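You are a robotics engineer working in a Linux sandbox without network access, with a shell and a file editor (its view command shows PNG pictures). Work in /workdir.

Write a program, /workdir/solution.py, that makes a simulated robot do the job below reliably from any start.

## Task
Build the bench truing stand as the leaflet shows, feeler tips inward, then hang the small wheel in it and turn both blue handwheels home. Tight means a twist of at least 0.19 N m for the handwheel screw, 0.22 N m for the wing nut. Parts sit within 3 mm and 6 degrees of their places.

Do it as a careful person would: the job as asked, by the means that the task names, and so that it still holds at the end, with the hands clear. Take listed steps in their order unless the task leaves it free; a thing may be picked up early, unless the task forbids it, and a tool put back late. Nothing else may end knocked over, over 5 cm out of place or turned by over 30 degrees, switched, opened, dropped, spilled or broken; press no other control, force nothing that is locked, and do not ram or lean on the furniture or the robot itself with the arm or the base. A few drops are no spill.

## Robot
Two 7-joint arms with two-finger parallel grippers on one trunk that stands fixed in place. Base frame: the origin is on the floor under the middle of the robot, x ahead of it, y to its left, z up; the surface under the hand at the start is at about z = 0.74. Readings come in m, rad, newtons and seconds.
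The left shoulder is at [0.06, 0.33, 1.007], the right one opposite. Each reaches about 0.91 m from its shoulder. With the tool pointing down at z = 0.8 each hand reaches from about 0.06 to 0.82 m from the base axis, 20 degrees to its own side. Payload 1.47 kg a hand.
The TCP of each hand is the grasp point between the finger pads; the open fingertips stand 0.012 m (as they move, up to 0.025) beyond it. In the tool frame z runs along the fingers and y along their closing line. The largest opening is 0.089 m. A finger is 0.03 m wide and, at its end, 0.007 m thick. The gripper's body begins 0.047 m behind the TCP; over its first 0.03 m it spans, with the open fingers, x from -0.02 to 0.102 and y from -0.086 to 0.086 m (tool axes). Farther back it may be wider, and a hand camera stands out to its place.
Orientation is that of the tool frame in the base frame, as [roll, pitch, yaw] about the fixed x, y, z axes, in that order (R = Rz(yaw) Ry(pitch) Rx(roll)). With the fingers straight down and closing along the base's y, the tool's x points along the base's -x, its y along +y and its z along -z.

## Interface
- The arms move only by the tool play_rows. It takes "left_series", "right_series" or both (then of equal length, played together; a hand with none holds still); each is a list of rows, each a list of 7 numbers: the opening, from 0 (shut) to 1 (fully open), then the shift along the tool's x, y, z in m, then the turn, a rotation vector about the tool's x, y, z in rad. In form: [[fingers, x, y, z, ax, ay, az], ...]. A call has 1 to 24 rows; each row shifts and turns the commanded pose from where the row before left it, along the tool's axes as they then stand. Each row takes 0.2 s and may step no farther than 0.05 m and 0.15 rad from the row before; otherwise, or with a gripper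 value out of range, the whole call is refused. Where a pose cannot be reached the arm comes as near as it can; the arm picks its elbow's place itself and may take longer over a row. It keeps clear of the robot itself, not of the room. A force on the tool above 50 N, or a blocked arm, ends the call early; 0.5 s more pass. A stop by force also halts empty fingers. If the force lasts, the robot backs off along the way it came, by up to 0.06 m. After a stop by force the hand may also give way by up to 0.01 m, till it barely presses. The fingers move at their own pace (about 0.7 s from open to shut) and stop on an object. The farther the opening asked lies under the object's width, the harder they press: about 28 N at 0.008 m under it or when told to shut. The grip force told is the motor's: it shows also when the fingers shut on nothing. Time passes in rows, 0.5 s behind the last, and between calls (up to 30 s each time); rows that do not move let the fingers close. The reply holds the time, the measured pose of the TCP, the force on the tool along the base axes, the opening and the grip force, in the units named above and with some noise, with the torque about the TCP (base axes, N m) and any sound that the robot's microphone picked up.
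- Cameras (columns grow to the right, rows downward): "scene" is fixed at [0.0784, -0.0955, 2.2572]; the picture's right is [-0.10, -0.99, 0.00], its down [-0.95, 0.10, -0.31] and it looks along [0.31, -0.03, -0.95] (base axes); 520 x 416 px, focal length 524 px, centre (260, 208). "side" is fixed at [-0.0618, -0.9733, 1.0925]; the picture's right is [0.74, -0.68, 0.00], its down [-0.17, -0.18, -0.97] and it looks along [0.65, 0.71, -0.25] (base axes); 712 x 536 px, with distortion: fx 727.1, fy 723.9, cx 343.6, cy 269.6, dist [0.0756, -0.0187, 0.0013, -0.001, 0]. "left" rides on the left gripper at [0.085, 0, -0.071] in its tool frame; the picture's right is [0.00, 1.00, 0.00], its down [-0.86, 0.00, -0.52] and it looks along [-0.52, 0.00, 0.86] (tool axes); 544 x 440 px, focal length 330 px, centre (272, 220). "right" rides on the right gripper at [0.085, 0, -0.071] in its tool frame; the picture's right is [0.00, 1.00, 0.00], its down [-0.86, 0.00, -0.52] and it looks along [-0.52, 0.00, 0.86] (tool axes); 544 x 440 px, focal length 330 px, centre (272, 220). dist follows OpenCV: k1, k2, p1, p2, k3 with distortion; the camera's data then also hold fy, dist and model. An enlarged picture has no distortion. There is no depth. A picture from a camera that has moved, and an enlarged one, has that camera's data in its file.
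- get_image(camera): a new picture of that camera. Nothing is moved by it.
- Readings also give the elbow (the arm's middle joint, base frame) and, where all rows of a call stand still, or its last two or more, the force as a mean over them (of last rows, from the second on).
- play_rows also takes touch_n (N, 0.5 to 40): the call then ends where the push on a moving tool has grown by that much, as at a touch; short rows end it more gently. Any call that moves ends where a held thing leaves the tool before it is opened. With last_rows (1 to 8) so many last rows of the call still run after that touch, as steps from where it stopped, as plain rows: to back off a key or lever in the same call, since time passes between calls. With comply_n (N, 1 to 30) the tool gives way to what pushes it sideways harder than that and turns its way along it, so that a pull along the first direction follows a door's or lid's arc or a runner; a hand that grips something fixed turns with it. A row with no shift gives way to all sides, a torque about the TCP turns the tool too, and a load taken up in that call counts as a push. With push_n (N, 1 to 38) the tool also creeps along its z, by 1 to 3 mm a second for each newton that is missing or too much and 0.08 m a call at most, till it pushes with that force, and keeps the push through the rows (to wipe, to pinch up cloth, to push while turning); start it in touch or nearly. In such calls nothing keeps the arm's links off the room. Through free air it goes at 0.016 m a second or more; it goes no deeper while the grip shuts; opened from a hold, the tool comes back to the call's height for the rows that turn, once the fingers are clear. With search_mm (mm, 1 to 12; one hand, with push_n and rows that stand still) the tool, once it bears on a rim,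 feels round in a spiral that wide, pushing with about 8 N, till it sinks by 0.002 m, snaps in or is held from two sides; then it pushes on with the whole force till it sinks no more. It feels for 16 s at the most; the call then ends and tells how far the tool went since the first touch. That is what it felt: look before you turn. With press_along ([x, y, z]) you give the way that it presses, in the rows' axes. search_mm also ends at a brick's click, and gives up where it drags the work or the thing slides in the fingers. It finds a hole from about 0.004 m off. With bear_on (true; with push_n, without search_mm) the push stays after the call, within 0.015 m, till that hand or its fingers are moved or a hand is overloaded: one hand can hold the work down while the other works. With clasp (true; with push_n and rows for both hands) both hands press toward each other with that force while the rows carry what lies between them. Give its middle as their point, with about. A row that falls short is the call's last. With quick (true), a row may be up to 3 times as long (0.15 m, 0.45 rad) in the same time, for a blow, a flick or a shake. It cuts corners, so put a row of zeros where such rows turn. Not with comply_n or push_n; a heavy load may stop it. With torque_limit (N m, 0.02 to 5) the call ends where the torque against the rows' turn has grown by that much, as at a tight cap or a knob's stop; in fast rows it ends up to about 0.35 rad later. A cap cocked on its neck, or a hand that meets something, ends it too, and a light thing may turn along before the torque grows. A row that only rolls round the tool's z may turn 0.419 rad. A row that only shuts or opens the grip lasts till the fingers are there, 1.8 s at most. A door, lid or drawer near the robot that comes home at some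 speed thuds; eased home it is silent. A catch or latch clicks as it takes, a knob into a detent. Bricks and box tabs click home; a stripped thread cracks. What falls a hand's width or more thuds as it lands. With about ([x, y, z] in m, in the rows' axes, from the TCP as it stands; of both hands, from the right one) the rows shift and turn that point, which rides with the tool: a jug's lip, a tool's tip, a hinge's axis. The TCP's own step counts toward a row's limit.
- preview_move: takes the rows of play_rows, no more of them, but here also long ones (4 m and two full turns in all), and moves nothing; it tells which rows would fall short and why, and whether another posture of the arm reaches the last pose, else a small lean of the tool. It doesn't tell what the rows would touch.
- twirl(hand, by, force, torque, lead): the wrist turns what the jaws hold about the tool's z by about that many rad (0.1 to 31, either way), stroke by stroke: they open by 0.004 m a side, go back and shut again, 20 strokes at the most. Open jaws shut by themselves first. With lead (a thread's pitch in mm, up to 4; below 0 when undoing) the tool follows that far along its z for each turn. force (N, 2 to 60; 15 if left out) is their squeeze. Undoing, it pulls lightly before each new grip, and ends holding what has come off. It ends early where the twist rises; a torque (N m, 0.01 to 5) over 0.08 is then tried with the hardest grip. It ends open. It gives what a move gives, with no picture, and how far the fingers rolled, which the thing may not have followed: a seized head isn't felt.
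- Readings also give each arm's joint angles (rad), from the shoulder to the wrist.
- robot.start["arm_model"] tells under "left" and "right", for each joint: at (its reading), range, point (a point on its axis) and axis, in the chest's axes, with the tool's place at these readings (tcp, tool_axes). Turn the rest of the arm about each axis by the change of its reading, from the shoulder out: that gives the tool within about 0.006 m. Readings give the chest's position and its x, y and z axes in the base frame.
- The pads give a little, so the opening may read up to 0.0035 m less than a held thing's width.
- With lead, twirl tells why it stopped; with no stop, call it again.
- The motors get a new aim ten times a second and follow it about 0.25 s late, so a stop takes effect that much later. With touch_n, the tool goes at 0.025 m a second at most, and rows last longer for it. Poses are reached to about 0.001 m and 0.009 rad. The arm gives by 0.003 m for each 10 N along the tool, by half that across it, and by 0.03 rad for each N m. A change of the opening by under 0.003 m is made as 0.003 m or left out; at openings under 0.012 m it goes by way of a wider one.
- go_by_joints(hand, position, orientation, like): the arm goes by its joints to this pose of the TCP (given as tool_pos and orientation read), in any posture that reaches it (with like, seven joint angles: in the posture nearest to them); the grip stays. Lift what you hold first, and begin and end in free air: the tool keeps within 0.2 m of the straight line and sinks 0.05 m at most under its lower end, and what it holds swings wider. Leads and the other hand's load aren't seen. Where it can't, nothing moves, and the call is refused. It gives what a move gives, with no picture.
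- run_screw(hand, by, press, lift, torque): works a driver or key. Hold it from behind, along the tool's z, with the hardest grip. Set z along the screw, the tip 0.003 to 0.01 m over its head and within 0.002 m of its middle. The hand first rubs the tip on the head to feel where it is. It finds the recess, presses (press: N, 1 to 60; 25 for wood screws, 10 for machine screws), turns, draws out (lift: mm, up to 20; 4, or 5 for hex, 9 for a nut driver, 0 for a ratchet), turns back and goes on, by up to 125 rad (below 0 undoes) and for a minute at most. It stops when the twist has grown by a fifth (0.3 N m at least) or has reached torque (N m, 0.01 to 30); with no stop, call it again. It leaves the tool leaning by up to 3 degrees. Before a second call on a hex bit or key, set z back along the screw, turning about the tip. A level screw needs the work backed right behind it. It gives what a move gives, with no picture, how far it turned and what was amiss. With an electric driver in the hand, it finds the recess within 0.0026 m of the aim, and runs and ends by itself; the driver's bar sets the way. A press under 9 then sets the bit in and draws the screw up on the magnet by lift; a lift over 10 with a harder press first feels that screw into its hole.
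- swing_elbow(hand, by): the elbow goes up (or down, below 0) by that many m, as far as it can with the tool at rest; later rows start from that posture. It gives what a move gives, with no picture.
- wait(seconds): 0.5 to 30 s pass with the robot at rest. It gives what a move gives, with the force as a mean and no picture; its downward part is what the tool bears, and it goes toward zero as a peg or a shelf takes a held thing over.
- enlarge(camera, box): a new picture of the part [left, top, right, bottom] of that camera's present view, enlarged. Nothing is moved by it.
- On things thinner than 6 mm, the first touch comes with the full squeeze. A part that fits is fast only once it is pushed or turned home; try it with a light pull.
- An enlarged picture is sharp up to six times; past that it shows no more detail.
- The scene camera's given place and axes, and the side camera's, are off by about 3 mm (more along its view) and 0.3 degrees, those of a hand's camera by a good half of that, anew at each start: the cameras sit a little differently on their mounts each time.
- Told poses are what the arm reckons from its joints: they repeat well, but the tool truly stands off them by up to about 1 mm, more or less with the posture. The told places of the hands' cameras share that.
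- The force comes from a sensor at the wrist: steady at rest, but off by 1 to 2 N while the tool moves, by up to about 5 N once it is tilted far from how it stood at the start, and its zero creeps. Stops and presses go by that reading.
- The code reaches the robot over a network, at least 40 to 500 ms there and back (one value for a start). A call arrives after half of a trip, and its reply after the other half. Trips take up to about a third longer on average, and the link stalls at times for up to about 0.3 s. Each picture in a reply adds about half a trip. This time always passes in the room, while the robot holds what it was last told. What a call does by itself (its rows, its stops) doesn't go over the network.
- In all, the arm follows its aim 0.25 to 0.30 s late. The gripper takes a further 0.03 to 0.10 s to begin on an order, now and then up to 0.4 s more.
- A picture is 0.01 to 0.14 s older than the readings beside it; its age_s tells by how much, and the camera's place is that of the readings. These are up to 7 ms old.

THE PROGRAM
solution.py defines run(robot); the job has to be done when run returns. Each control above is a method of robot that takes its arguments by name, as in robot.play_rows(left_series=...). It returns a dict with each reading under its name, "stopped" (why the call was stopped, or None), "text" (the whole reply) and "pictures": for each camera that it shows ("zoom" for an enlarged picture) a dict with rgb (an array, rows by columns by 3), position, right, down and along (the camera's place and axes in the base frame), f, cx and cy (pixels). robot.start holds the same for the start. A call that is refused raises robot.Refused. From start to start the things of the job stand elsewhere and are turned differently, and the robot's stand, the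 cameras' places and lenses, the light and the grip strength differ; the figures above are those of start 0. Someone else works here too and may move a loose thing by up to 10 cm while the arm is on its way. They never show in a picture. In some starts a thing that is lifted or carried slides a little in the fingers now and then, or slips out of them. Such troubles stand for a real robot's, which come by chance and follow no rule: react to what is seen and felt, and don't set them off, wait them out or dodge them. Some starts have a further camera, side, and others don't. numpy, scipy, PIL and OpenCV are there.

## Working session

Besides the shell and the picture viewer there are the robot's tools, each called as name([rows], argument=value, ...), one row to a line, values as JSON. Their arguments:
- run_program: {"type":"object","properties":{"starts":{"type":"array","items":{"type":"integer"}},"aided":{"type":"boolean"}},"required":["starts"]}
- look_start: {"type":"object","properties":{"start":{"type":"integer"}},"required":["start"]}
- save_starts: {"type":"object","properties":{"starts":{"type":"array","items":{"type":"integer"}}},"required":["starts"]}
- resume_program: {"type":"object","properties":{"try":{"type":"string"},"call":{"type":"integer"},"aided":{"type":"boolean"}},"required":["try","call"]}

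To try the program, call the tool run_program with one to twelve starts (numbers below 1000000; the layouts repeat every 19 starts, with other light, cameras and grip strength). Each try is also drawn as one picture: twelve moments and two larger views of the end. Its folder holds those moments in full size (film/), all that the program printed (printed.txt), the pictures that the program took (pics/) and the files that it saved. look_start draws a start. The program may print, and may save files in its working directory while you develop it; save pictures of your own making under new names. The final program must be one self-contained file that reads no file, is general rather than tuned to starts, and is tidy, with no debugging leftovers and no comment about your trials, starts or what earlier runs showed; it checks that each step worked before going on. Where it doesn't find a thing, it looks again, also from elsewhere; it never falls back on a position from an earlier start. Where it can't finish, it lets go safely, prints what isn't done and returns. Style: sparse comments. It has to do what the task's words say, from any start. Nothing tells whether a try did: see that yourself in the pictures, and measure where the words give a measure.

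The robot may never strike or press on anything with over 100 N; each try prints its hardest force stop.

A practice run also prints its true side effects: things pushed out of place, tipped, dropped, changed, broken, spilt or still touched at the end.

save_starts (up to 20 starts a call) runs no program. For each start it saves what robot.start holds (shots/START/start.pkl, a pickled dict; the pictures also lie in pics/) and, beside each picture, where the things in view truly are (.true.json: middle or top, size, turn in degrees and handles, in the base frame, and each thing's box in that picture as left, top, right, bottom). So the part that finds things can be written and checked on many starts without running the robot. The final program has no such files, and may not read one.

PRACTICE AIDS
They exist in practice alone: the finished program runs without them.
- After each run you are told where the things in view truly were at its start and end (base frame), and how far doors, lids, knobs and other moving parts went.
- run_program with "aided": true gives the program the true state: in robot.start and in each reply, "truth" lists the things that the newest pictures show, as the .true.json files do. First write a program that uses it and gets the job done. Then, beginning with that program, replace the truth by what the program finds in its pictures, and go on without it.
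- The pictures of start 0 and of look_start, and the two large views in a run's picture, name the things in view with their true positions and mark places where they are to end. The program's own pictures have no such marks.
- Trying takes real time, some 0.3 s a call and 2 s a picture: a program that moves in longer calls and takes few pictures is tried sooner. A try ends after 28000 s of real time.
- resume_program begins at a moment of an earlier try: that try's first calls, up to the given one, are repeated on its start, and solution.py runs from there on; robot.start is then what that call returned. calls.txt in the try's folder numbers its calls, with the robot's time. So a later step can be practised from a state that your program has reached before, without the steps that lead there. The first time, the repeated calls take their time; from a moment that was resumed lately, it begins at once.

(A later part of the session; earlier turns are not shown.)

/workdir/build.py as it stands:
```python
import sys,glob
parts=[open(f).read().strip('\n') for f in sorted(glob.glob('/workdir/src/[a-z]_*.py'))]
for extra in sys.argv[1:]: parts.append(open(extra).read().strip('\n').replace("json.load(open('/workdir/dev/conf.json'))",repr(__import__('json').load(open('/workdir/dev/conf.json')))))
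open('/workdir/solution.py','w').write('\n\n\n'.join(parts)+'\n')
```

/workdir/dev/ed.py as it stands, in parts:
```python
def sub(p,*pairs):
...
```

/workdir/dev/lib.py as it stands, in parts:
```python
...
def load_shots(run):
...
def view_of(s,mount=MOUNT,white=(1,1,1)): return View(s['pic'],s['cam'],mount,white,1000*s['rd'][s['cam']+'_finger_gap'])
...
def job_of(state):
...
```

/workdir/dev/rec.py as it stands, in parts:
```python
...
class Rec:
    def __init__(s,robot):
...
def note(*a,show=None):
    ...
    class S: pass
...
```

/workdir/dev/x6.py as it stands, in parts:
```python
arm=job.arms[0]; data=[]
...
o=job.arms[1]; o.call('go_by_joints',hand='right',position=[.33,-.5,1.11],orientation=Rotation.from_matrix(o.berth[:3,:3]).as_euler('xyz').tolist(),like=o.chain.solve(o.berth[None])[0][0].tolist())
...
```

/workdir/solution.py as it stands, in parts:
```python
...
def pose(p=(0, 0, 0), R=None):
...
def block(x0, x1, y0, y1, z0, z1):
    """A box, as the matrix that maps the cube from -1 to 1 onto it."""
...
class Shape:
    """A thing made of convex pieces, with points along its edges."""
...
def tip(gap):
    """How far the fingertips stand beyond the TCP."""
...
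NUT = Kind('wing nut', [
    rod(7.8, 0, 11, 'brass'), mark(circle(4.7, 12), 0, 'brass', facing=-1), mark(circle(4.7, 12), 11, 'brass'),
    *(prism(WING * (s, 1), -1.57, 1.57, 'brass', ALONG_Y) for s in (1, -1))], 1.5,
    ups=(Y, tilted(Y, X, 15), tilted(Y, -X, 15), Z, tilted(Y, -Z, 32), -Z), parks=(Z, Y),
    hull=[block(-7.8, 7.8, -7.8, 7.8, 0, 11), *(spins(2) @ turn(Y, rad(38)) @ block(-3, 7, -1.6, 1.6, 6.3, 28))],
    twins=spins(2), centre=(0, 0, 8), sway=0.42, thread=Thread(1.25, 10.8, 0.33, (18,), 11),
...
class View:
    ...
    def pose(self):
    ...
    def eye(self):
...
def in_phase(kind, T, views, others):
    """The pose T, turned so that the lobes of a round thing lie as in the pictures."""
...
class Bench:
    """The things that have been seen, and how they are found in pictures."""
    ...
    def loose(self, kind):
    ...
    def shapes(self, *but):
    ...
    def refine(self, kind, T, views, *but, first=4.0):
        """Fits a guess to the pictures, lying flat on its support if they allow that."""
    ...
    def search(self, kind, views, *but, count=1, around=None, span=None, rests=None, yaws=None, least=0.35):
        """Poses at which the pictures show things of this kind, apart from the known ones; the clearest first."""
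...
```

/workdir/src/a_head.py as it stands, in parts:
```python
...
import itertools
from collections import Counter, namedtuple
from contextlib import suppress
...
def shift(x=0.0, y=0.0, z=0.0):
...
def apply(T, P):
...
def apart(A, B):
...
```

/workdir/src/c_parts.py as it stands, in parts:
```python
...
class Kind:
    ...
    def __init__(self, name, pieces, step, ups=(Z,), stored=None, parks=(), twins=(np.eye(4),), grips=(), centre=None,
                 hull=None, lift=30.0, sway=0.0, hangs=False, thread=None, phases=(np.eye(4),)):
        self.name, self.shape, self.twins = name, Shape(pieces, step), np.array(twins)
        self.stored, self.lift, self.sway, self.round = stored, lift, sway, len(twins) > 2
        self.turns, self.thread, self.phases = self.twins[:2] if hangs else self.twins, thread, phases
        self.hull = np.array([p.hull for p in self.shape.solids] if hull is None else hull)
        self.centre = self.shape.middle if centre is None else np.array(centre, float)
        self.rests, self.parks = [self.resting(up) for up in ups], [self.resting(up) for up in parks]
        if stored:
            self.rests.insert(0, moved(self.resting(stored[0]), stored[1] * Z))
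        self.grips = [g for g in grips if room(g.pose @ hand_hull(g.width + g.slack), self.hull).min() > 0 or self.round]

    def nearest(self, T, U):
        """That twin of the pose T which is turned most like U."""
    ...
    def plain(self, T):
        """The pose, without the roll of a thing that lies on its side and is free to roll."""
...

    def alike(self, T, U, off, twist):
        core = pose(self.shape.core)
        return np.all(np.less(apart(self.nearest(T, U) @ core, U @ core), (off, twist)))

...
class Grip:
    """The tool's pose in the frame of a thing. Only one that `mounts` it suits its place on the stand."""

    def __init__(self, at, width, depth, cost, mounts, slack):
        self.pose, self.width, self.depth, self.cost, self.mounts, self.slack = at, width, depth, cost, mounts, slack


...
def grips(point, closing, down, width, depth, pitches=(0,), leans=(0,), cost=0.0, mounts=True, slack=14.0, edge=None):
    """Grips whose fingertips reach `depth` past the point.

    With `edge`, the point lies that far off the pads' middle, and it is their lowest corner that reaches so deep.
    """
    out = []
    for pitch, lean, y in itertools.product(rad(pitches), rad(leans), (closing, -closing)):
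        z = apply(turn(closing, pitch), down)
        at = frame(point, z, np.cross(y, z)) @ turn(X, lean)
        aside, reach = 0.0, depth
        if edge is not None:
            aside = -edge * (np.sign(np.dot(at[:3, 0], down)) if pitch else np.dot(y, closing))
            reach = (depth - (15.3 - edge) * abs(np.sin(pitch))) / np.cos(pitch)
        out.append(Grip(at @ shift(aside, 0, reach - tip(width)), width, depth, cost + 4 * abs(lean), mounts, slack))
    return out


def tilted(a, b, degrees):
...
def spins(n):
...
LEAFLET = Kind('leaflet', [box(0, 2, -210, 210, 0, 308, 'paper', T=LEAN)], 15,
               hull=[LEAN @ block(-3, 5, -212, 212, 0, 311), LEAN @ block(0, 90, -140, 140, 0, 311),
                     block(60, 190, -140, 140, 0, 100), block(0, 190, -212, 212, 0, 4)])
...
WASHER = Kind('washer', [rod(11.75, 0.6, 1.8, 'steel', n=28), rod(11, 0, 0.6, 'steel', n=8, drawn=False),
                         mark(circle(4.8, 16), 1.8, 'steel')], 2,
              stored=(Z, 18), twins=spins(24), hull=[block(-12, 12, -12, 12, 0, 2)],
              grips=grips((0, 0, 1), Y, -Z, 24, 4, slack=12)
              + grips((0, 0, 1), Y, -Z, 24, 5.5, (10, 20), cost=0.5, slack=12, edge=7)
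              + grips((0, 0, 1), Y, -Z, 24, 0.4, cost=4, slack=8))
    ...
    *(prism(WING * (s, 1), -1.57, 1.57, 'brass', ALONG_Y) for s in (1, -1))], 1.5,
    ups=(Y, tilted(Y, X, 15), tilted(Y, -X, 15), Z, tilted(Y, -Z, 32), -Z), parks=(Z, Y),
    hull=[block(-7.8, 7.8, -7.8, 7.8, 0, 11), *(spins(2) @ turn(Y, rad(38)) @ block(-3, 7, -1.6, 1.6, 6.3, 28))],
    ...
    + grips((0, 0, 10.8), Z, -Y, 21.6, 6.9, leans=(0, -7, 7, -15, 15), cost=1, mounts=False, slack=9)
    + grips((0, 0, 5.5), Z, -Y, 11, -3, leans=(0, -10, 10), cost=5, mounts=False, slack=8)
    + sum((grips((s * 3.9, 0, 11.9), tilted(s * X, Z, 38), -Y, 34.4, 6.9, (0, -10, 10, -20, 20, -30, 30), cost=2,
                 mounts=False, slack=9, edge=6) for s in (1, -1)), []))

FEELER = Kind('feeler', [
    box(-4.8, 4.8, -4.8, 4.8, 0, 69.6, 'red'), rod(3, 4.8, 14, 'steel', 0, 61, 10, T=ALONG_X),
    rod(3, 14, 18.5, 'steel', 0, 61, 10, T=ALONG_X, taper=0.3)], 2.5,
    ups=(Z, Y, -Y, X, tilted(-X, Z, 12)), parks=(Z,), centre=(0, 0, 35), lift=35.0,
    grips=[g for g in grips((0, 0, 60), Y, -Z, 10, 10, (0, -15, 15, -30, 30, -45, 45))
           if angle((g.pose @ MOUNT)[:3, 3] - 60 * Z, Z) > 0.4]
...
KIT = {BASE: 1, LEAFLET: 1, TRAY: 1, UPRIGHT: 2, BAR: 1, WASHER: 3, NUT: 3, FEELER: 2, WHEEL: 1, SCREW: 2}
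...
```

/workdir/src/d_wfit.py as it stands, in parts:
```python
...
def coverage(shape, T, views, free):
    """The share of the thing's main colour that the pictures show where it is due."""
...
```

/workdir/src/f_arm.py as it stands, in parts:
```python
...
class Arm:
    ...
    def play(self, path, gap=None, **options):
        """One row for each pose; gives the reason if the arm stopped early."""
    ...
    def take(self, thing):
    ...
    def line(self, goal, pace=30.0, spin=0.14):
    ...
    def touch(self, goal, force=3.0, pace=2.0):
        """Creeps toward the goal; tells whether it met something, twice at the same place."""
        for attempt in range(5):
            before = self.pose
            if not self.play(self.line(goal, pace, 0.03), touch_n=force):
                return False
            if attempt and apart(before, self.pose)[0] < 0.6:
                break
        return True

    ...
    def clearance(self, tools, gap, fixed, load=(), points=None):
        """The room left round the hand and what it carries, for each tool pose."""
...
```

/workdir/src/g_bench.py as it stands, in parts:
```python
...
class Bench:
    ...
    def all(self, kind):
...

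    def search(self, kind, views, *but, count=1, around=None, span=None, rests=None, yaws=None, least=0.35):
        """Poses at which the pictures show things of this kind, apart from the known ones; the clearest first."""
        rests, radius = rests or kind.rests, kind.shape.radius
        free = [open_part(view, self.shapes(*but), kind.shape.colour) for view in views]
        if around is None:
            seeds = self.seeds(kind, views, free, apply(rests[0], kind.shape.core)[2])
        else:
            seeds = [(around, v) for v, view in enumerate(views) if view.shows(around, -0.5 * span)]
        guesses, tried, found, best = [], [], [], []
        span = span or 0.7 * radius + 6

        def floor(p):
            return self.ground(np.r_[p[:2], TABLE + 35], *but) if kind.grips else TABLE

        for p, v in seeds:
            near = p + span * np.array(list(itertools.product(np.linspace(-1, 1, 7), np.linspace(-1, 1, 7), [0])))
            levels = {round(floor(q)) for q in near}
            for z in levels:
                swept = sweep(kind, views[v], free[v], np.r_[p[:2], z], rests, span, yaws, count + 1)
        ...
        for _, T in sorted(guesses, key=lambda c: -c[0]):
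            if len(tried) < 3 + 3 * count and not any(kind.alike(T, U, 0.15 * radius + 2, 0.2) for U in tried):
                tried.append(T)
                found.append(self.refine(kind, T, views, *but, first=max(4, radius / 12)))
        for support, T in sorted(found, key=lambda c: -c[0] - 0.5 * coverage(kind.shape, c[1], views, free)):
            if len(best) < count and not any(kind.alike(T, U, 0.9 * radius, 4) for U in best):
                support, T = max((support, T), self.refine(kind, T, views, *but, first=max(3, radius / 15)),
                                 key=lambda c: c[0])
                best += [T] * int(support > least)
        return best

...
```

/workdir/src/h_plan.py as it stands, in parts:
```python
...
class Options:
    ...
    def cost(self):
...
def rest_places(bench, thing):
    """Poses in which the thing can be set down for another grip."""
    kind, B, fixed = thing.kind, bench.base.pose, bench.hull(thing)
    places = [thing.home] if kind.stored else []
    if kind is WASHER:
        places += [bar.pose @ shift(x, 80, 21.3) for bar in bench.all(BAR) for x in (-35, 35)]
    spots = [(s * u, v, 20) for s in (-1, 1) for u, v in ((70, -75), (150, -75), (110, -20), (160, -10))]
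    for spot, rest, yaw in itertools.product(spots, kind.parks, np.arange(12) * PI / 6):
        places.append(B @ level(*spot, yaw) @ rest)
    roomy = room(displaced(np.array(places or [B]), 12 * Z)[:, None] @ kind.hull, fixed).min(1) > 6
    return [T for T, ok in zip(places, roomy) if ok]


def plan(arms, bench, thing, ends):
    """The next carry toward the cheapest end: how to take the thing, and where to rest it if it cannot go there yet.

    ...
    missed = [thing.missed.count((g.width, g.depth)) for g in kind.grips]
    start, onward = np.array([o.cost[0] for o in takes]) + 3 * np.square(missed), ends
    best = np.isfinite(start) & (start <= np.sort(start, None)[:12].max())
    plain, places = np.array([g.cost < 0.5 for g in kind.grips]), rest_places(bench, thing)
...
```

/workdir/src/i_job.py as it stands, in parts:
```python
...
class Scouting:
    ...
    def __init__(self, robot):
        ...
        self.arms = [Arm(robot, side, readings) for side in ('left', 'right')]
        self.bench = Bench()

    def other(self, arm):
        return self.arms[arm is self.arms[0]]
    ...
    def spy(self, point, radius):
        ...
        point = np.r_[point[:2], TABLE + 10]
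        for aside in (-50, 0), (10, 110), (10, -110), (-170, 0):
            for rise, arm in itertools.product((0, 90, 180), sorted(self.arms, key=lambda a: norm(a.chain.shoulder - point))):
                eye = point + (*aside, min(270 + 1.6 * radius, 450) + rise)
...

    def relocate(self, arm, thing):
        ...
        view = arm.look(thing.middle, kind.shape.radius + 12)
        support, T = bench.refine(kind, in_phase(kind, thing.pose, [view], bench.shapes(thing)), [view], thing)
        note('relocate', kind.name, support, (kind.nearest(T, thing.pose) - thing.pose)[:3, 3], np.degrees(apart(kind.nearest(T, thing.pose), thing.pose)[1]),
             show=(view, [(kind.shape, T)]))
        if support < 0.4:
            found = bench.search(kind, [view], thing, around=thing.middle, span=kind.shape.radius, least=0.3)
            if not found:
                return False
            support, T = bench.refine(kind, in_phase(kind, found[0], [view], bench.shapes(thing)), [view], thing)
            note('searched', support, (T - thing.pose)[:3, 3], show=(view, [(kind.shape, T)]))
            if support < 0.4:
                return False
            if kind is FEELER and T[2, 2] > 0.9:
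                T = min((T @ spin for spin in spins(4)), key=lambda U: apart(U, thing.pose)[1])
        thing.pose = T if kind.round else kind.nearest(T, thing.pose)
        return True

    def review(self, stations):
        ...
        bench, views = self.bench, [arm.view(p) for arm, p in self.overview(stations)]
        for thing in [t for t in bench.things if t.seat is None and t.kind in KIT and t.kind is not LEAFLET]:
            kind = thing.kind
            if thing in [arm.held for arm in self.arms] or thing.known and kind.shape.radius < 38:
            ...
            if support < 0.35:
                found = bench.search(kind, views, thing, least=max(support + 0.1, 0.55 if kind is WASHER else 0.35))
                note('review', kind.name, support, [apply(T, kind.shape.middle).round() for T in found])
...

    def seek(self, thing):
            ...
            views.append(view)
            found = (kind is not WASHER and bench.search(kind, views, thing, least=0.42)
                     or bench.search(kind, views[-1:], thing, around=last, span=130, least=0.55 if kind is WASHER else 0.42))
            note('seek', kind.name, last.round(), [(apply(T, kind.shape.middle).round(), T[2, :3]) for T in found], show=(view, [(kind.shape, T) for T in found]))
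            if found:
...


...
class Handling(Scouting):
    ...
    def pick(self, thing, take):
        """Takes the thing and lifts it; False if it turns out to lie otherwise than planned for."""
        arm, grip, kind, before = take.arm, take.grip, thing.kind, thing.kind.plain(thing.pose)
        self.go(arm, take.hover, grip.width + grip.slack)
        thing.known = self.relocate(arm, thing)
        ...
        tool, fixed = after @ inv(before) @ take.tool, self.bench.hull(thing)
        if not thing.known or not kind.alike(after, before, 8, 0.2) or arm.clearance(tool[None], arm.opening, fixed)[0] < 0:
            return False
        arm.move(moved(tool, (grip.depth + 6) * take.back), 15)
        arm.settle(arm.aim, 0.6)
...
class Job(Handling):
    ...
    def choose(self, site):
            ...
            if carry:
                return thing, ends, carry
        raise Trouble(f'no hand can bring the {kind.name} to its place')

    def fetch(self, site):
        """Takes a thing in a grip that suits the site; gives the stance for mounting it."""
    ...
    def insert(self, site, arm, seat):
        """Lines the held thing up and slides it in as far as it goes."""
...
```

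```bash
cd /workdir; echo '{}' > dev/conf.json; python3 build.py dev/rec.py; python3 - <<'E'
import glob,re,collections,numpy as np
import solution as S
for i,g in enumerate(S.NUT.grips):
    print(i,g.width,g.depth,round(g.cost,1),g.pose[:3,2].round(2),end=' | ' if i%2==0 else '\n')
d=collections.defaultdict(lambda:[0,0])
for f in sorted(glob.glob('runs/02[5-8]_*/log.txt')):
    cur=None
    for l in open(f):
        m=re.match(r'\[\d+ \d+s\] plan ([a-z ]+) (left|right) (\d+)',l)
        if m: cur=(m[1],int(m[3]))
        if '] gripped' in l and cur and cur[0] in l: d[cur][0]+=1
        if 'left the fingers' in l and 'TROUBLE' in l: d[cur][1]+=1; print(f,l.strip(),cur)
print(sorted(d.items()))
E
```

```text
0 3.1 3.5 0.0 [ 0.  0. -1.] | 1 3.1 3.5 0.0 [ 0.  0. -1.]
2 39.6 6.9 0.0 [ 0. -1.  0.] | 3 39.6 6.9 0.0 [ 0. -1.  0.]
4 39.4 6.9 0.8 [ 0.09 -1.    0.  ] | 5 39.4 6.9 0.8 [-0.09 -1.    0.  ]
6 39.4 6.9 0.8 [-0.09 -1.    0.  ] | 7 39.4 6.9 0.8 [ 0.09 -1.    0.  ]
8 39.4 6.9 1.2 [ 0.17 -0.98  0.  ] | 9 39.4 6.9 1.2 [-0.17 -0.98  0.  ]
10 39.4 6.9 1.2 [-0.17 -0.98  0.  ] | 11 39.4 6.9 1.2 [ 0.17 -0.98  0.  ]
12 39.4 6.9 1.5 [ 0.26 -0.97  0.  ] | 13 39.4 6.9 1.5 [-0.26 -0.97  0.  ]
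14 39.4 6.9 1.5 [-0.26 -0.97  0.  ] | 15 39.4 6.9 1.5 [ 0.26 -0.97  0.  ]
16 39.6 6.9 1.0 [ 0. -1.  0.] | 17 39.6 6.9 1.0 [ 0. -1.  0.]
18 39.6 6.9 1.0 [ 0.   -0.98  0.17] | 19 39.6 6.9 1.0 [ 0.   -0.98  0.17]
20 39.6 6.9 1.0 [ 0.   -0.98 -0.17] | 21 39.6 6.9 1.0 [ 0.   -0.98 -0.17]
22 39.6 6.9 1.0 [ 0.   -0.94  0.34] | 23 39.6 6.9 1.0 [ 0.   -0.94  0.34]
24 39.6 6.9 1.0 [ 0.   -0.94 -0.34] | 25 39.6 6.9 1.0 [ 0.   -0.94 -0.34]
26 39.6 6.9 1.0 [ 0.   -0.87  0.5 ] | 27 39.6 6.9 1.0 [ 0.   -0.87  0.5 ]
28 39.6 6.9 1.0 [ 0.   -0.87 -0.5 ] | 29 39.6 6.9 1.0 [ 0.   -0.87 -0.5 ]
30 21.6 6.9 1.0 [ 0. -1.  0.] | 31 21.6 6.9 1.0 [ 0. -1.  0.]
32 21.6 6.9 1.5 [ 0.   -0.99  0.12] | 33 21.6 6.9 1.5 [ 0.   -0.99 -0.12]
34 21.6 6.9 1.5 [ 0.   -0.99 -0.12] | 35 21.6 6.9 1.5 [ 0.   -0.99  0.12]
36 21.6 6.9 2.0 [ 0.   -0.97  0.26] | 37 21.6 6.9 2.0 [ 0.   -0.97 -0.26]
38 21.6 6.9 2.0 [ 0.   -0.97 -0.26] | 39 21.6 6.9 2.0 [ 0.   -0.97  0.26]
40 11 -3 5.0 [ 0. -1.  0.] | 41 11 -3 5.0 [ 0. -1.  0.]
42 11 -3 5.7 [ 0.   -0.98  0.17] | 43 11 -3 5.7 [ 0.   -0.98  0.17]
44 34.4 6.9 2.0 [ 0. -1.  0.] | 45 34.4 6.9 2.0 [ 0. -1.  0.]
46 34.4 6.9 2.0 [-0.11 -0.98  0.14] | 47 34.4 6.9 2.0 [-0.11 -0.98  0.14]
48 34.4 6.9 2.0 [ 0.11 -0.98 -0.14] | 49 34.4 6.9 2.0 [ 0.11 -0.98 -0.14]
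50 34.4 6.9 2.0 [-0.21 -0.94  0.27] | 51 34.4 6.9 2.0 [-0.21 -0.94  0.27]
52 34.4 6.9 2.0 [ 0.21 -0.94 -0.27] | 53 34.4 6.9 2.0 [ 0.21 -0.94 -0.27]
54 34.4 6.9 2.0 [-0.31 -0.87  0.39] | 55 34.4 6.9 2.0 [-0.31 -0.87  0.39]
56 34.4 6.9 2.0 [ 0.31 -0.87 -0.39] | 57 34.4 6.9 2.0 [ 0.31 -0.87 -0.39]
58 34.4 6.9 2.0 [ 0. -1.  0.] | 59 34.4 6.9 2.0 [ 0. -1.  0.]
60 34.4 6.9 2.0 [-0.11 -0.98 -0.14] | 61 34.4 6.9 2.0 [-0.11 -0.98 -0.14]
62 34.4 6.9 2.0 [ 0.11 -0.98  0.14] | 63 34.4 6.9 2.0 [ 0.11 -0.98  0.14]
64 34.4 6.9 2.0 [-0.21 -0.94 -0.27] | 65 34.4 6.9 2.0 [-0.21 -0.94 -0.27]
66 34.4 6.9 2.0 [ 0.21 -0.94  0.27] | 67 34.4 6.9 2.0 [ 0.21 -0.94  0.27]
68 34.4 6.9 2.0 [-0.31 -0.87 -0.39] | 69 34.4 6.9 2.0 [-0.31 -0.87 -0.39]
70 34.4 6.9 2.0 [ 0.31 -0.87  0.39] | 71 34.4 6.9 2.0 [ 0.31 -0.87  0.39]
runs/025_start15/log.txt [87 164s] TROUBLE the upright has left the fingers ('upright', 4)
runs/025_start16/log.txt [192 286s] TROUBLE the wing nut has left the fingers ('wing nut', 64)
runs/025_start16/log.txt [257 405s] TROUBLE the wing nut has left the fingers ('wing nut', 3)
runs/028_start35/log.txt [342 618s] TROUBLE the wing nut has left the fingers ('wing nut', 29)
runs/028_start36/log.txt [227 371s] TROUBLE the wing nut has left the fingers ('wing nut', 20)
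runs/028_start37/log.txt [239 354s] TROUBLE the wing nut has left the fingers ('wing nut', 0)
runs/028_start37/log.txt [255 377s] TROUBLE the wing nut has left the fingers ('wing nut', 40)
runs/028_start37/log.txt [398 649s] TROUBLE the wing nut has left the fingers ('wing nut', 0)
runs/028_start37/log.txt [425 690s] TROUBLE the wing nut has left the fingers ('wing nut', 3)
[(('feeler', 0), [1, 0]), (('feeler', 4), [9, 0]), (('gauge bar', 0), [12, 0]), (('gauge bar', 1), [1, 0]), (('gauge bar', 13), [1, 0]), (('handwheel', 14), [1, 0]), (('handwheel', 15), [2, 0]), (('handwheel', 19), [1, 0]), (('upright', 1), [5, 0]), (('upright', 3), [9, 0]), (('upright', 4), [15, 1]), (('washer', 0), [12, 0]), (('washer', 1), [5, 0]), (('washer', 2), [13, 0]), (('washer', 3), [2, 0]), (('washer', 4), [12, 0]), (('washer', 5), [1, 0]), (('washer', 6), [1, 0]), (('wheel', 3), [5, 0]), (('wheel', 4), [6, 0]), (('wing nut', 0), [29, 2]), (('wing nut', 3), [27, 2]), (('wing nut', 20), [1, 1]), (('wing nut', 21), [1, 0]), (('wing nut', 22), [1, 0]), (('wing nut', 28), [2, 0]), (('wing nut', 29), [5, 1]), (('wing nut', 40), [1, 1]), (('wing nut', 42), [2, 0]), (('wing nut', 43), [1, 0]), (('wing nut', 49), [2, 0]), (('wing nut', 50), [1, 0]), (('wing nut', 56), [1, 0]), (('wing nut', 64), [2, 1]), (('wing nut', 66), [1, 0])]
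```

```bash
cd /workdir; cat dev/ed.py dev/lib.py dev/par.sh; cat dev/t_trav.py
```

```text
def sub(p,*pairs):
    p='/workdir/src/'+p if '/' not in p else p
    s=open(p).read()
    for a,b in pairs:
        assert s.count(a)==1,(p,a,s.count(a))
        s=s.replace(a,b)
    open(p,'w').write(s)
import sys,glob,pickle,json,time
sys.path.insert(0,'/workdir'); sys.path.insert(0,'/workdir/dev')
for f in sorted(glob.glob('/workdir/src/[a-z]_*.py')): exec(compile(open(f).read(),f,'exec'))
from mont import mont
np.set_printoptions(precision=2,suppress=True,linewidth=170)
def tool_of(rd,h): return pose(1000*np.array(rd[h+'_tool_pos']),Rotation.from_euler('xyz',rd[h+'_orientation']).as_matrix())
def load_shots(run):
    run=glob.glob(f'/workdir/runs/{run}*')[0]
    S=pickle.load(open(run+'/shots.pkl','rb'))
    fs=[f for f in sorted(glob.glob(run+'/pics/*.png'),key=lambda f:int(f.split('/')[-1].split('_')[0])) if not f.split('/')[-1].startswith('000_')]
    fs=fs[len(fs)-len(S):] if len(fs)>=len(S) else fs
    for s,f in zip(S,fs): s['pic']['rgb']=cv2.imread(f)[:,:,::-1].copy(); s['file']=f
    return S
def view_of(s,mount=MOUNT,white=(1,1,1)): return View(s['pic'],s['cam'],mount,white,1000*s['rd'][s['cam']+'_finger_gap'])
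def overlay(view,items,others=(),k=1,gamma=0.8):
    im=(255*np.clip(view.image/255,0,1)**gamma).astype(np.uint8)[:,:,::-1]
    im=cv2.resize(im,None,fx=k,fy=k,interpolation=cv2.INTER_CUBIC)
    for sh,T in items:
        i,o=visible_edges(sh,T,view,[x for x in list(items)+list(others) if x[1] is not T]+view.blocks)
        for (u,v),oo in zip(view.project(apply(T,sh.points[i])),o):
            cv2.circle(im,(int((u*k-.5)*8),int((v*k-.5)*8)),7,(255,0,255) if oo else (255,255,0),-1,cv2.LINE_AA,3)
    return im

def calibrated(S,n=7):
    W={h:white_of([s['pic'] for s in S[:n] if s['cam']==h]) for h in('left','right')}
    m=adjust([],[view_of(s,MOUNT,W[s['cam']]) for s in S[:n]],dict(left=MOUNT,right=MOUNT))
    return {h:(m[h],W[h]) for h in W}
def truth_of(start):
    from show_truth import truth
    return truth(start%19)
def job_of(state):
    if 'load_state' not in globals(): exec(open('/workdir/dev/rec.py').read(),globals())
    class R:
        class Refused(Exception): pass
        def preview_move(s,**k): return dict(text='ok')
    st=pickle.load(open(glob.glob('/workdir/runs/'+state)[0],'rb'))
    return load_state(R(),st)
S=$1; shift; A=$(echo $@ | tr ' ' '\n' | awk 'NR%2'); B=$(echo $@ | tr ' ' '\n' | awk 'NR%2==0'); export OMP_NUM_THREADS=1 OPENBLAS_NUM_THREADS=1
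python3 /workdir/dev/$S $A > /tmp/o1 2>&1 & python3 /workdir/dev/$S $B > /tmp/o2 2>&1; wait; cat /tmp/o1 /tmp/o2
from lib import *
exec(open('/workdir/dev/rec.py').read(),globals())
def setpose(arm,T,q=None,gap=None):
    if q is None: q=arm.chain.solve(T[None])[0][0]
    s=arm.side; arm.readings.update({s+'_tool_pos':(T[:3,3]-arm.bias)/1000,s+'_orientation':Rotation.from_matrix(T[:3,:3]).as_euler('xyz'),s+'_joint angles':q}); arm.aim=T
    if gap is not None: arm.readings[s+'_finger_gap']=gap/1000; arm.opening=gap
ST=[]
def rig(job):
    for arm in job.arms:
        def hop(T,q,arm=arm):
            Q=np.linspace(arm.joints,q,40); tools,_,pts=arm.chain.forward(Q); load=arm.grip@arm.held.kind.hull if arm.held else ()
            ST[-1]['free'].append(arm.clearance(tools,arm.gap,job.obstacles(arm),load,pts)); ST[-1]['t']+=1+1.1*np.abs(q-arm.joints).max(); ST[-1]['hops']+=1; setpose(arm,T,q)
        def travel(goal,fixed,gap=None,arm=arm,f=arm.travel):
            ST.append(dict(free=[],t=0,hops=0)); t0=time.time()
            try: f(goal,fixed,gap)
            finally: ST[-1]['cpu']=time.time()-t0
        arm.hop=hop; arm.travel=travel; arm.set_gap=lambda g,arm=arm:setpose(arm,arm.aim,arm.joints,g)
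def dry(job):
    B=job.bench; out=[]; rig(job)
    def go(arm,T,gap=None,tag=''):
        try: job.go(arm,T,gap)
        except Trouble as e: out.append('FAIL(%s %s)'%(tag,e)); setpose(arm,T,gap=gap)
    for k,site in enumerate(job.sites):
        if site.done: continue
        goal=B.base.pose@site.seat; kind=site.kind; o=kind.name[:2]+':'; st=None
        if not B.loose(kind): out.append('none'); continue
        for _ in range(4):
            try: th,E,(take,put,place)=job.choose(site)
            except Trouble as e: o+='NOPLAN'; th=B.loose(kind)[0]; break
            arm=take.arm; g=kind.grips.index(take.grip); o+=arm.side[0].upper()+str(g); G=take.grip
            go(arm,take.hover,G.width+G.slack,'take%d'%k); setpose(arm,take.tool,gap=G.width); arm.take(th); setpose(arm,moved(take.tool,kind.lift*Z))
            if put is None: st=E[job.arms.index(arm)].stance(0,g); break
            go(arm,moved(put.tool,kind.lift*Z),None,'put%d'%k); arm.held=None; th.pose=place; setpose(arm,put.hover,gap=G.width+G.slack)
        if st:
            go(arm,moved(st.tool,(site.entry+9)*B.base.pose[:3,:3]@site.axis),None,'mount%d'%k); arm.held=None; setpose(arm,st.hover,gap=G.width+G.slack)
        th.seat=site.seat@(shift(0,0,-11) if kind is NUT else shift(0,0,-5) if kind is WASHER else np.eye(4)); th.pose=B.base.pose@th.seat
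        if kind is SCREW:
            sp=min((Spin(a,kind,goal,B.hull(th)) for a in job.arms),key=lambda s:s.least); o+='s%.0f'%sp.least
            go(sp.arm,sp.stance().hover,68,'spin%d'%k); setpose(sp.arm,sp.stance().hover@turn(Z,dice.random()*sp.stroke))
        out.append(o)
    for arm in job.arms:
        try: job.park(arm)
        except Trouble: out.append('FAIL(park)')
    return out
def jobs(args):
    for rn in args:
        if rn.startswith('00'):
            job=job_of('028_start38/state_0_*'); job.bench.things=[Thing(KINDS[n],T) for n,T in pickle.load(open('/workdir/dev/stock/%s.pkl'%rn,'rb'))]; job.bench.find_back([view_of(s) for s in load_shots(rn)[:7]])
        elif '/' in rn: job=job_of(rn+'*')
        else:
            job=job_of(rn+'/state_0_*')
            if rn.startswith('025'): th,back=pickle.load(open('/workdir/dev/stock2/%s.pkl'%rn,'rb')); job.bench.things=[Thing(KINDS[n],T) for n,T in th]; job.bench.back=back
        yield rn,job
if __name__=='__main__':
  for rn,job in jobs(sys.argv[1:]):
    ST.clear(); out=dry(job); S=[s for s in ST if s['free']]
    inner=[np.concatenate(s['free']) for s in S]; dips=sorted((f.min()-min(f[0],f[-1],20),f.min()) for f in inner)[:2]
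    print(rn[9:],' '.join(out),'| n %d hops %d t %.0f cpu %.0f max %.1f'%(len(S),sum(s['hops'] for s in S),sum(s['t'] for s in S),sum(s['cpu'] for s in S),max(s['cpu'] for s in S)),np.array(dips).round().tolist(),flush=True)
```

```bash
cd /workdir; ./lg 028:35 325 400 130
```

```text
325 reply swing_elbow; 
330 relocate wing nut 0.57 (2.1 0.9 0) 14.99 ERR (3.7 -0.6 -0.1); 
340 floor (0 0.1 -2.2) (0.1 0.2 0.4); 
341 gripped wing nut 38.40 (0.5 -0.1 -0.6) (1.6 0.4 3.8); 
342 row 3 (right hand): the held thing left the tool; TROUBLE the wing nut has left the fingers; === site trouble; 
346 seek wing nut (591 -341 771) [(((582 -337 758)), ((0.3 1 -0)))]; plan wing nut right 29 False; 
349 relocate wing nut 0.59 (0.7 0.1 0) 0.85 ERR (1.7 0.1 -0.1); 
355 floor (-0.1 -0.1 -2.4) (-0.1 0.3 0.3); 
356 row 1 (right hand): the force on the tool passed its limit at 50 N (the readings are from after the stop); gripped wing nut 28.30 (0.1 -1.8 1.8) (-0.2 -0.5 3.3); 
358 plan wing nut right 3 False; 
361 relocate wing nut 0.09 (0.2 1.7 -0) 2.18 ERR (2.4 -4.1 -0.1); searched 0.66 (-4.8 5.8 -0.1) ERR (2.5 -0.6 -0.1); plan wing nut right 3 False; 
364 relocate wing nut 0.65 (-0.1 0.2 0) 0.31 ERR (2.5 -0.4 -0.1); 
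374 floor (0.3 0.3 -2.7) (-0.1 0.4 0.8); 
375 gripped wing nut 39.10 (0.6 0.2 -0.9) (-0.3 -0.3 3.1); 
380 held 0.60 0.61 (-0.1 -0 0.1) (-0.1 -0.1 0.6); 
383 set down True (2.3 3.3 4.4 5.9) (-0 0.3 -0.5) (0.2 0.5 0.9) ERR (-0.2 0.6 -0.8); 
386 relocate wing nut 0.16 (-0.7 1.5 0) 1.36 ERR (-0.3 -1.7 -0.5); searched 0.31 (-0.9 3.6 0) ERR (-0.4 0.3 -0.5); unwind (1.1 0.8 -0.2 1.6 -0.3 1.9 2.6); review base 0.00 (); review tray 0.00 (); review wheel 0.00 (); review handwheel 0.00 (); review wing nut 0.00 (); TROUBLE the wing nut is nowhere to be seen; === site trouble; Traceback (most recent call last):; <run_path>.Trouble: the wing nut is nowhere to be seen; 
```

```bash
cd /workdir; cat > /tmp/e1.py <<'E'
import sys; sys.path.insert(0,'/workdir/dev')
from ed import sub
sub('c_parts.py',
("""                 hull=None, lift=30.0, sway=0.0, hangs=False, thread=None, phases=(np.eye(4),)):
        self.name, self.shape, self.twins = name, Shape(pieces, step), np.array(twins)
""","""                 hull=None, lift=30.0, sway=0.0, hangs=False, thread=None, phases=(np.eye(4),), seen=0.38):
        self.name, self.shape, self.twins, self.seen = name, Shape(pieces, step), np.array(twins), seen
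"""),
("""    def alike(self, T, U, off, twist):""","""    def rolled(self, T):
        return bool(self.sway) and apart(T, self.plain(T))[1] > 0.12

    def alike(self, T, U, off, twist):"""),
("""    def __init__(self, at, width, depth, cost, mounts, slack):
        self.pose, self.width, self.depth, self.cost, self.mounts, self.slack = at, width, depth, cost, mounts, slack
""","""    def __init__(self, at, width, depth, cost, mounts, slack, cornered=False):
        self.pose, self.width, self.depth, self.cost, self.mounts, self.slack = at, width, depth, cost, mounts, slack
        self.cornered = cornered
"""),
("""        out.append(Grip(at @ shift(aside, 0, reach - tip(width)), width, depth, cost + 4 * abs(lean), mounts, slack))""",
"""        at = at @ shift(aside, 0, reach - tip(width))
        out.append(Grip(at, width, depth, cost + 4 * abs(lean), mounts, slack, edge is not None))"""),
("""hull=[block(-12, 12, -12, 12, 0, 2)],""","""hull=[block(-12, 12, -12, 12, 0, 2)], seen=0.5,"""),
("""tilted(Y, -Z, 32), -Z), parks=(Z, Y),""","""tilted(Y, -Z, 32)), parks=(Z, Y), seen=0.27,"""),
("""    + grips((0, 0, 5.5), Z, -Y, 11, -3, leans=(0, -10, 10), cost=5, mounts=False, slack=8)
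""","""    + grips((0, 0, 5.5), Z, -Y, 11, -3, leans=(0, -10, 10), cost=7, mounts=False, slack=8)
"""),
("""mounts=False, slack=9, edge=6) for s in (1, -1)), []))""","""mounts=False, slack=9, edge=6) for s in (1, -1)), [])
    + grips((0, 0, 17.4), X, tilted(-Y, Z, 32), 39.6, 2.7, cost=3, mounts=False, slack=11))"""))
sub('f_arm.py',
("""            before = self.pose
            if not self.play(self.line(goal, pace, 0.03), touch_n=force):
                return False
            if attempt and apart(before, self.pose)[0] < 0.6:
""","""            before, stopped = self.pose, self.play(self.line(goal, pace, 0.03), touch_n=force)
            if not stopped:
                return False
            if 'limit' in stopped or attempt and apart(before, self.pose)[0] < 0.6:
"""))
sub('h_plan.py',
("((70, -75), (150, -75), (110, -20), (160, -10))","((70, -68), (145, -68), (105, -20), (148, -12))"),
("""    start, onward = np.array([o.cost[0] for o in takes]) + 3 * np.square(missed), ends
""","""    doubt = 3 * np.square(missed) + 5 * kind.rolled(thing.pose) * np.array([g.cornered for g in kind.grips])
    start, onward = np.array([o.cost[0] for o in takes]) + doubt, ends
"""))
sub('i_job.py',
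("""        for aside in (-50, 0), (10, 110), (10, -110), (-170, 0):
""","""        self.sides.rotate()
        for aside in self.sides:
"""),
("""        self.bench = Bench()
""","""        self.bench = Bench()
        self.sides = deque([(10, 110), (10, -110), (-170, 0), (-50, 0)])
"""),
("""        if support < 0.4:
            found = bench.search(kind, [view], thing, around=thing.middle, span=kind.shape.radius, least=0.3)
            if not found:
                return False
            support, T = bench.refine(kind, in_phase(kind, found[0], [view], bench.shapes(thing)), [view], thing)
            note('searched', support, (T - thing.pose)[:3, 3], show=(view, [(kind.shape, T)]))
            if support < 0.4:
                return False
            if kind is FEELER and T[2, 2] > 0.9:
                T = min((T @ spin for spin in spins(4)), key=lambda U: apart(U, thing.pose)[1])
        thing.pose = T if kind.round else kind.nearest(T, thing.pose)
        return True
""","""        if support < kind.seen + 0.13:
            for U in bench.search(kind, [view], thing, around=thing.middle, span=kind.shape.radius, least=0.25):
                if kind is FEELER and U[2, 2] > 0.9:
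                    U = min((U @ spin for spin in spins(4)), key=lambda V: apart(V, thing.pose)[1])
                support, T = max((support, T), fitted(U), key=lambda c: c[0])
            note('searched', support, (T - thing.pose)[:3, 3], show=(view, [(kind.shape, T)]))
        if support > kind.seen:
            thing.pose = T if kind.round else kind.nearest(T, thing.pose)
        return support > kind.seen
"""),
("""        support, T = bench.refine(kind, in_phase(kind, thing.pose, [view], bench.shapes(thing)), [view], thing)
""","""
        def fitted(guess):
            return bench.refine(kind, in_phase(kind, guess, [view], bench.shapes(thing)), [view], thing)

        support, T = fitted(thing.pose)
"""),
("""        for thing in [t for t in bench.things if t.seat is None and t.kind in KIT and t.kind is not LEAFLET]:
""","""        for thing in [t for t in bench.things if views and t.seat is None and t.kind in KIT and t.kind is not LEAFLET]:
"""),
("least=max(support + 0.1, 0.55 if kind is WASHER else 0.35))","least=max(support + 0.1, kind.seen + 0.03))"),
("""            found = (kind is not WASHER and bench.search(kind, views, thing, least=0.42)
                     or bench.search(kind, views[-1:], thing, around=last, span=130, least=0.55 if kind is WASHER else 0.42))
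""","""            found = (kind is not WASHER and bench.search(kind, views, thing, least=kind.seen + 0.05)
                     or bench.search(kind, views[-1:], thing, around=last, span=130, least=kind.seen + 0.05))
"""),
("""        arm, grip, kind, before = take.arm, take.grip, thing.kind, thing.kind.plain(thing.pose)
""","""        arm, grip, kind = take.arm, take.grip, thing.kind
        before, rolled = kind.plain(thing.pose), kind.rolled(thing.pose)
"""),
("""        if not thing.known or not kind.alike(after, before, 8, 0.2) or arm.clearance(tool[None], arm.opening, fixed)[0] < 0:
            return False
""","""        as_planned = kind.alike(after, before, 8, 0.2) and not (grip.cornered and kind.rolled(thing.pose) > rolled)
        if not thing.known or not as_planned or arm.clearance(tool[None], arm.opening, fixed)[0] < 0:
            return False
"""),
("""                return thing, ends, carry
        raise""","""                return thing, ends, carry
        for thing in bench.loose(kind):
            thing.known = False
        raise"""))
sub('a_head.py',("import Counter, namedtuple","import Counter, deque, namedtuple"))
E
python3 /tmp/e1.py; python3 build.py dev/rec.py; python3 -c "
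import solution as S; print(len(S.NUT.grips))"
```

```text
74
```

```bash
cd /workdir; cat dev/t_seek.py; grep -h "\] seek" runs/02[5-8]*/log.txt | wc -l
```

```text
from lib import *
for st,ns in (('028_start36/state_trouble_227*',(230,233,237,244)),('028_start37/state_trouble_425*',(432,435,439,449)),('028_start37/state_trouble_255*',(260,263)),('028_start37/state_trouble_555*',(547,555))):
    job=job_of(st); S={s['n']:s for s in load_shots(st.split('/')[0])}; b=job.bench
    th=[t for t in b.loose(NUT) if not t.known] or b.loose(NUT); th=th[0]; th.known=False; views=[]
    for n in ns:
        s=S[n]; arm=job.arms[s['cam']=='right']; v=view_of(s,arm.mount,arm.white); views.append(v)
        for vs in ([v],views) if len(views)>1 else ([v],):
            t0=time.time(); f=b.search(NUT,vs,th,least=0.0)
            print(n,len(vs),[(apply(T,NUT.shape.middle).round(),T[2,:3].round(1),'%.2f'%b.refine(NUT,T,vs,th,first=1)[0],'cov %.2f'%coverage(NUT.shape,T,vs,[1]*len(vs))) for T in f],'scale %.1f'%v.scale(th.middle),'%.1fs'%(time.time()-t0))
56
```

```bash
cd /workdir; cat > dev/t_false.py <<'E'
from lib import *
for st,ns in (('028_start36/state_trouble_227*',(230,233,237)),('028_start37/state_trouble_425*',(432,435,439)),('028_start37/state_trouble_255*',(260,263)),('028_start35/state_trouble_342*',(346,))):
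    job=job_of(st); S={s['n']:s for s in load_shots(st.split('/')[0])}; b=job.bench
    th=[t for t in b.loose(NUT) if not t.known] or b.loose(NUT); th=th[0]; th.known=False; last=th.middle
    for n in ns:
        s=S[n]; arm=job.arms[s['cam']=='right']; v=view_of(s,arm.mount,arm.white); vs=[v]; th.known=False
        d=lambda k,f:[(apply(T,k.shape.middle).round(),'%.2f'%b.refine(k,T,vs,first=1)[0],'cov %.2f'%coverage(k.shape,T,vs,[1])) for T in f]
        f=b.search(NUT,vs,th,least=0.0); o=[d(NUT,f)]
        if f: th.pose,th.known=f[0],True
        o+=['|',d(NUT,b.search(NUT,vs,least=0)),d(NUT,b.search(NUT,vs,around=last,span=130,least=0)),'W',d(WASHER,b.search(WASHER,vs,around=last,span=130,least=0)),'F',d(FEELER,b.search(FEELER,vs,around=last,span=130,least=0))]
        print(n,*o,flush=True)
E
cd dev; time python3 t_false.py | sed 's/array//g'
```

```text
230 [(([ 575., -236.,  751.]), '0.34', 'cov 0.32')] | [] [(([ 510., -245.,  751.]), '0.05', 'cov 0.00')] W [(([ 593., -231.,  759.]), '0.25', 'cov 0.96')] F [(([ 536., -234.,  775.]), '0.08', 'cov 0.00')]
233 [(([ 576., -235.,  751.]), '0.34', 'cov 0.51')] | [] [(([532., -58., 782.]), '0.05', 'cov 0.00')] W [(([ 598., -233.,  741.]), '0.22', 'cov 1.00')] F [(([567., -54., 766.]), '0.06', 'cov 0.00')]
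237 [(([ 575., -236.,  751.]), '0.39', 'cov 0.39')] | [] [(([ 575., -236.,  751.]), '0.40', 'cov 0.39')] W [(([ 556., -239.,  759.]), '0.19', 'cov 0.90')] F [(([567., -79., 795.]), '0.08', 'cov 0.00')]
432 [(([ 415., -155.,  751.]), '0.37', 'cov 0.28')] | [] [(([ 375., -203.,  748.]), '0.07', 'cov 0.00')] W [(([ 407., -232.,  741.]), '0.09', 'cov 1.00')] F [(([455., -24., 776.]), '0.11', 'cov 0.00')]
435 [(([ 416., -155.,  751.]), '0.33', 'cov 0.30')] | [] [(([ 378., -198.,  747.]), '0.07', 'cov 0.00')] W [(([ 404., -164.,  759.]), '0.21', 'cov 0.96')] F [(([456., -28., 776.]), '0.11', 'cov 0.00')]
439 [(([ 416., -155.,  751.]), '0.32', 'cov 0.13')] | [] [(([ 416., -155.,  751.]), '0.32', 'cov 0.13')] W [(([ 355., -209.,  745.]), '0.30', 'cov 0.60')] F [(([377.,  43., 766.]), '0.08', 'cov 0.00')]
260 [(([350., -52., 767.]), '0.38', 'cov 0.38')] | [] [(([ 460., -101.,  773.]), '0.06', 'cov 0.00')] W [(([267., -61., 741.]), '0.16', 'cov 0.99')] F [(([369.,  50., 771.]), '0.11', 'cov 0.00')]
263 [(([351., -52., 767.]), '0.48', 'cov 0.72')] | [] [(([351., -52., 767.]), '0.50', 'cov 0.71')] W [(([397.,  71., 766.]), '0.31', 'cov 0.96')] F [(([453., -60., 771.]), '0.12', 'cov 0.00')]
346 [(([ 582., -337.,  758.]), '0.43', 'cov 0.44')] | [] [(([ 714., -366.,  748.]), '0.47', 'cov 0.57')] W [(([ 707., -353.,  759.]), '0.32', 'cov 0.93')] F [(([ 633., -369.,  756.]), '0.07', 'cov 0.00')]
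real	1m10.768s
user	1m10.780s
sys	0m0.570s
```

```bash
cd /workdir; cat > /tmp/e1.py <<'E'
import sys; sys.path.insert(0,'/workdir/dev')
from ed import sub
sub('g_bench.py',
("""                best += [T] * int(support > least)
""","""                if support > (least or kind.seen) and not any(kind.alike(T, U, 0.25 * radius + 3, 4) for U in known):
                    best.append(T)
"""),
("yaws=None, least=0.35):","yaws=None, least=None):"),
("""        span = span or 0.7 * radius + 6
""","""        span, known = span or 0.7 * radius + 6, [t.pose for t in self.all(kind) if t.known and t not in but]
"""))
sub('i_job.py',
("least=max(support + 0.1, kind.seen + 0.03))","least=max(support + 0.1, kind.seen))"),
("""            found = (kind is not WASHER and bench.search(kind, views, thing, least=kind.seen + 0.05)
                     or bench.search(kind, views[-1:], thing, around=last, span=130, least=kind.seen + 0.05))
""","""            found = (kind is not WASHER and bench.search(kind, views, thing)
                     or bench.search(kind, views[-1:], thing, around=last, span=130))
"""))
sub('c_parts.py',("seen=0.38):","seen=0.36):"))
E
python3 /tmp/e1.py; python3 build.py dev/rec.py; cat dev/t_stock2.py
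```

```text
exec(open('/workdir/dev/lib.py').read()); exec(open('/workdir/dev/rec.py').read(),globals())
NAMES={'base':'stand base','upright':'stand upright','gauge bar':'gauge bar','washer':'stud washer','wing nut':'wing nut','feeler':'rim feeler','handwheel':'handwheel screw','wheel':'small spoked wheel'}
def restock(run):
    S=load_shots(run); job=job_of(run+'/state_0_*'); arms={a.side:a for a in job.arms}; job.bench=Bench()
    n0=int(glob.glob('/workdir/runs/'+run+'/state_0_*')[0].split('_')[-1][:-4]); S=[s for s in S if s['n']<=n0]
    rounds=[S[:7],S[7:]]
    for a in job.arms: a.readings[a.side+'_finger_gap']=0.0888
    job.overview=lambda st:[(arms[s['cam']],s['pic']) for s in rounds.pop(0)]
    globals()['note']=lambda *a,**k:None
    job.take_stock(); return job
if __name__=='__main__':
  for run in sys.argv[1:]:
    t=time.time(); job=restock(run); B=job.bench; tr=truth_of(int(run.split('start')[1])); o=[]
    for n,N in NAMES.items():
        for x in tr:
            if x['name']==N:
                d=min([t.middle-1000*np.array(x['centre']) for t in B.things if t.kind.name==n]+[np.full(3,999)],key=norm)
                if norm(d)>3.9: o.append('%s(%.0f %.0f %.0f)'%(n[:5],*d))
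    print(run,'%.0fs'%(time.time()-t),'base yaw %.0f'%np.degrees(yaw_of(B.base.pose[:3,0])),'OFF',' '.join(o),flush=True)
    pickle.dump(([(t.kind.name,t.pose) for t in B.things],B.back),open('/workdir/dev/stock2/%s.pkl'%run,'wb'))
```

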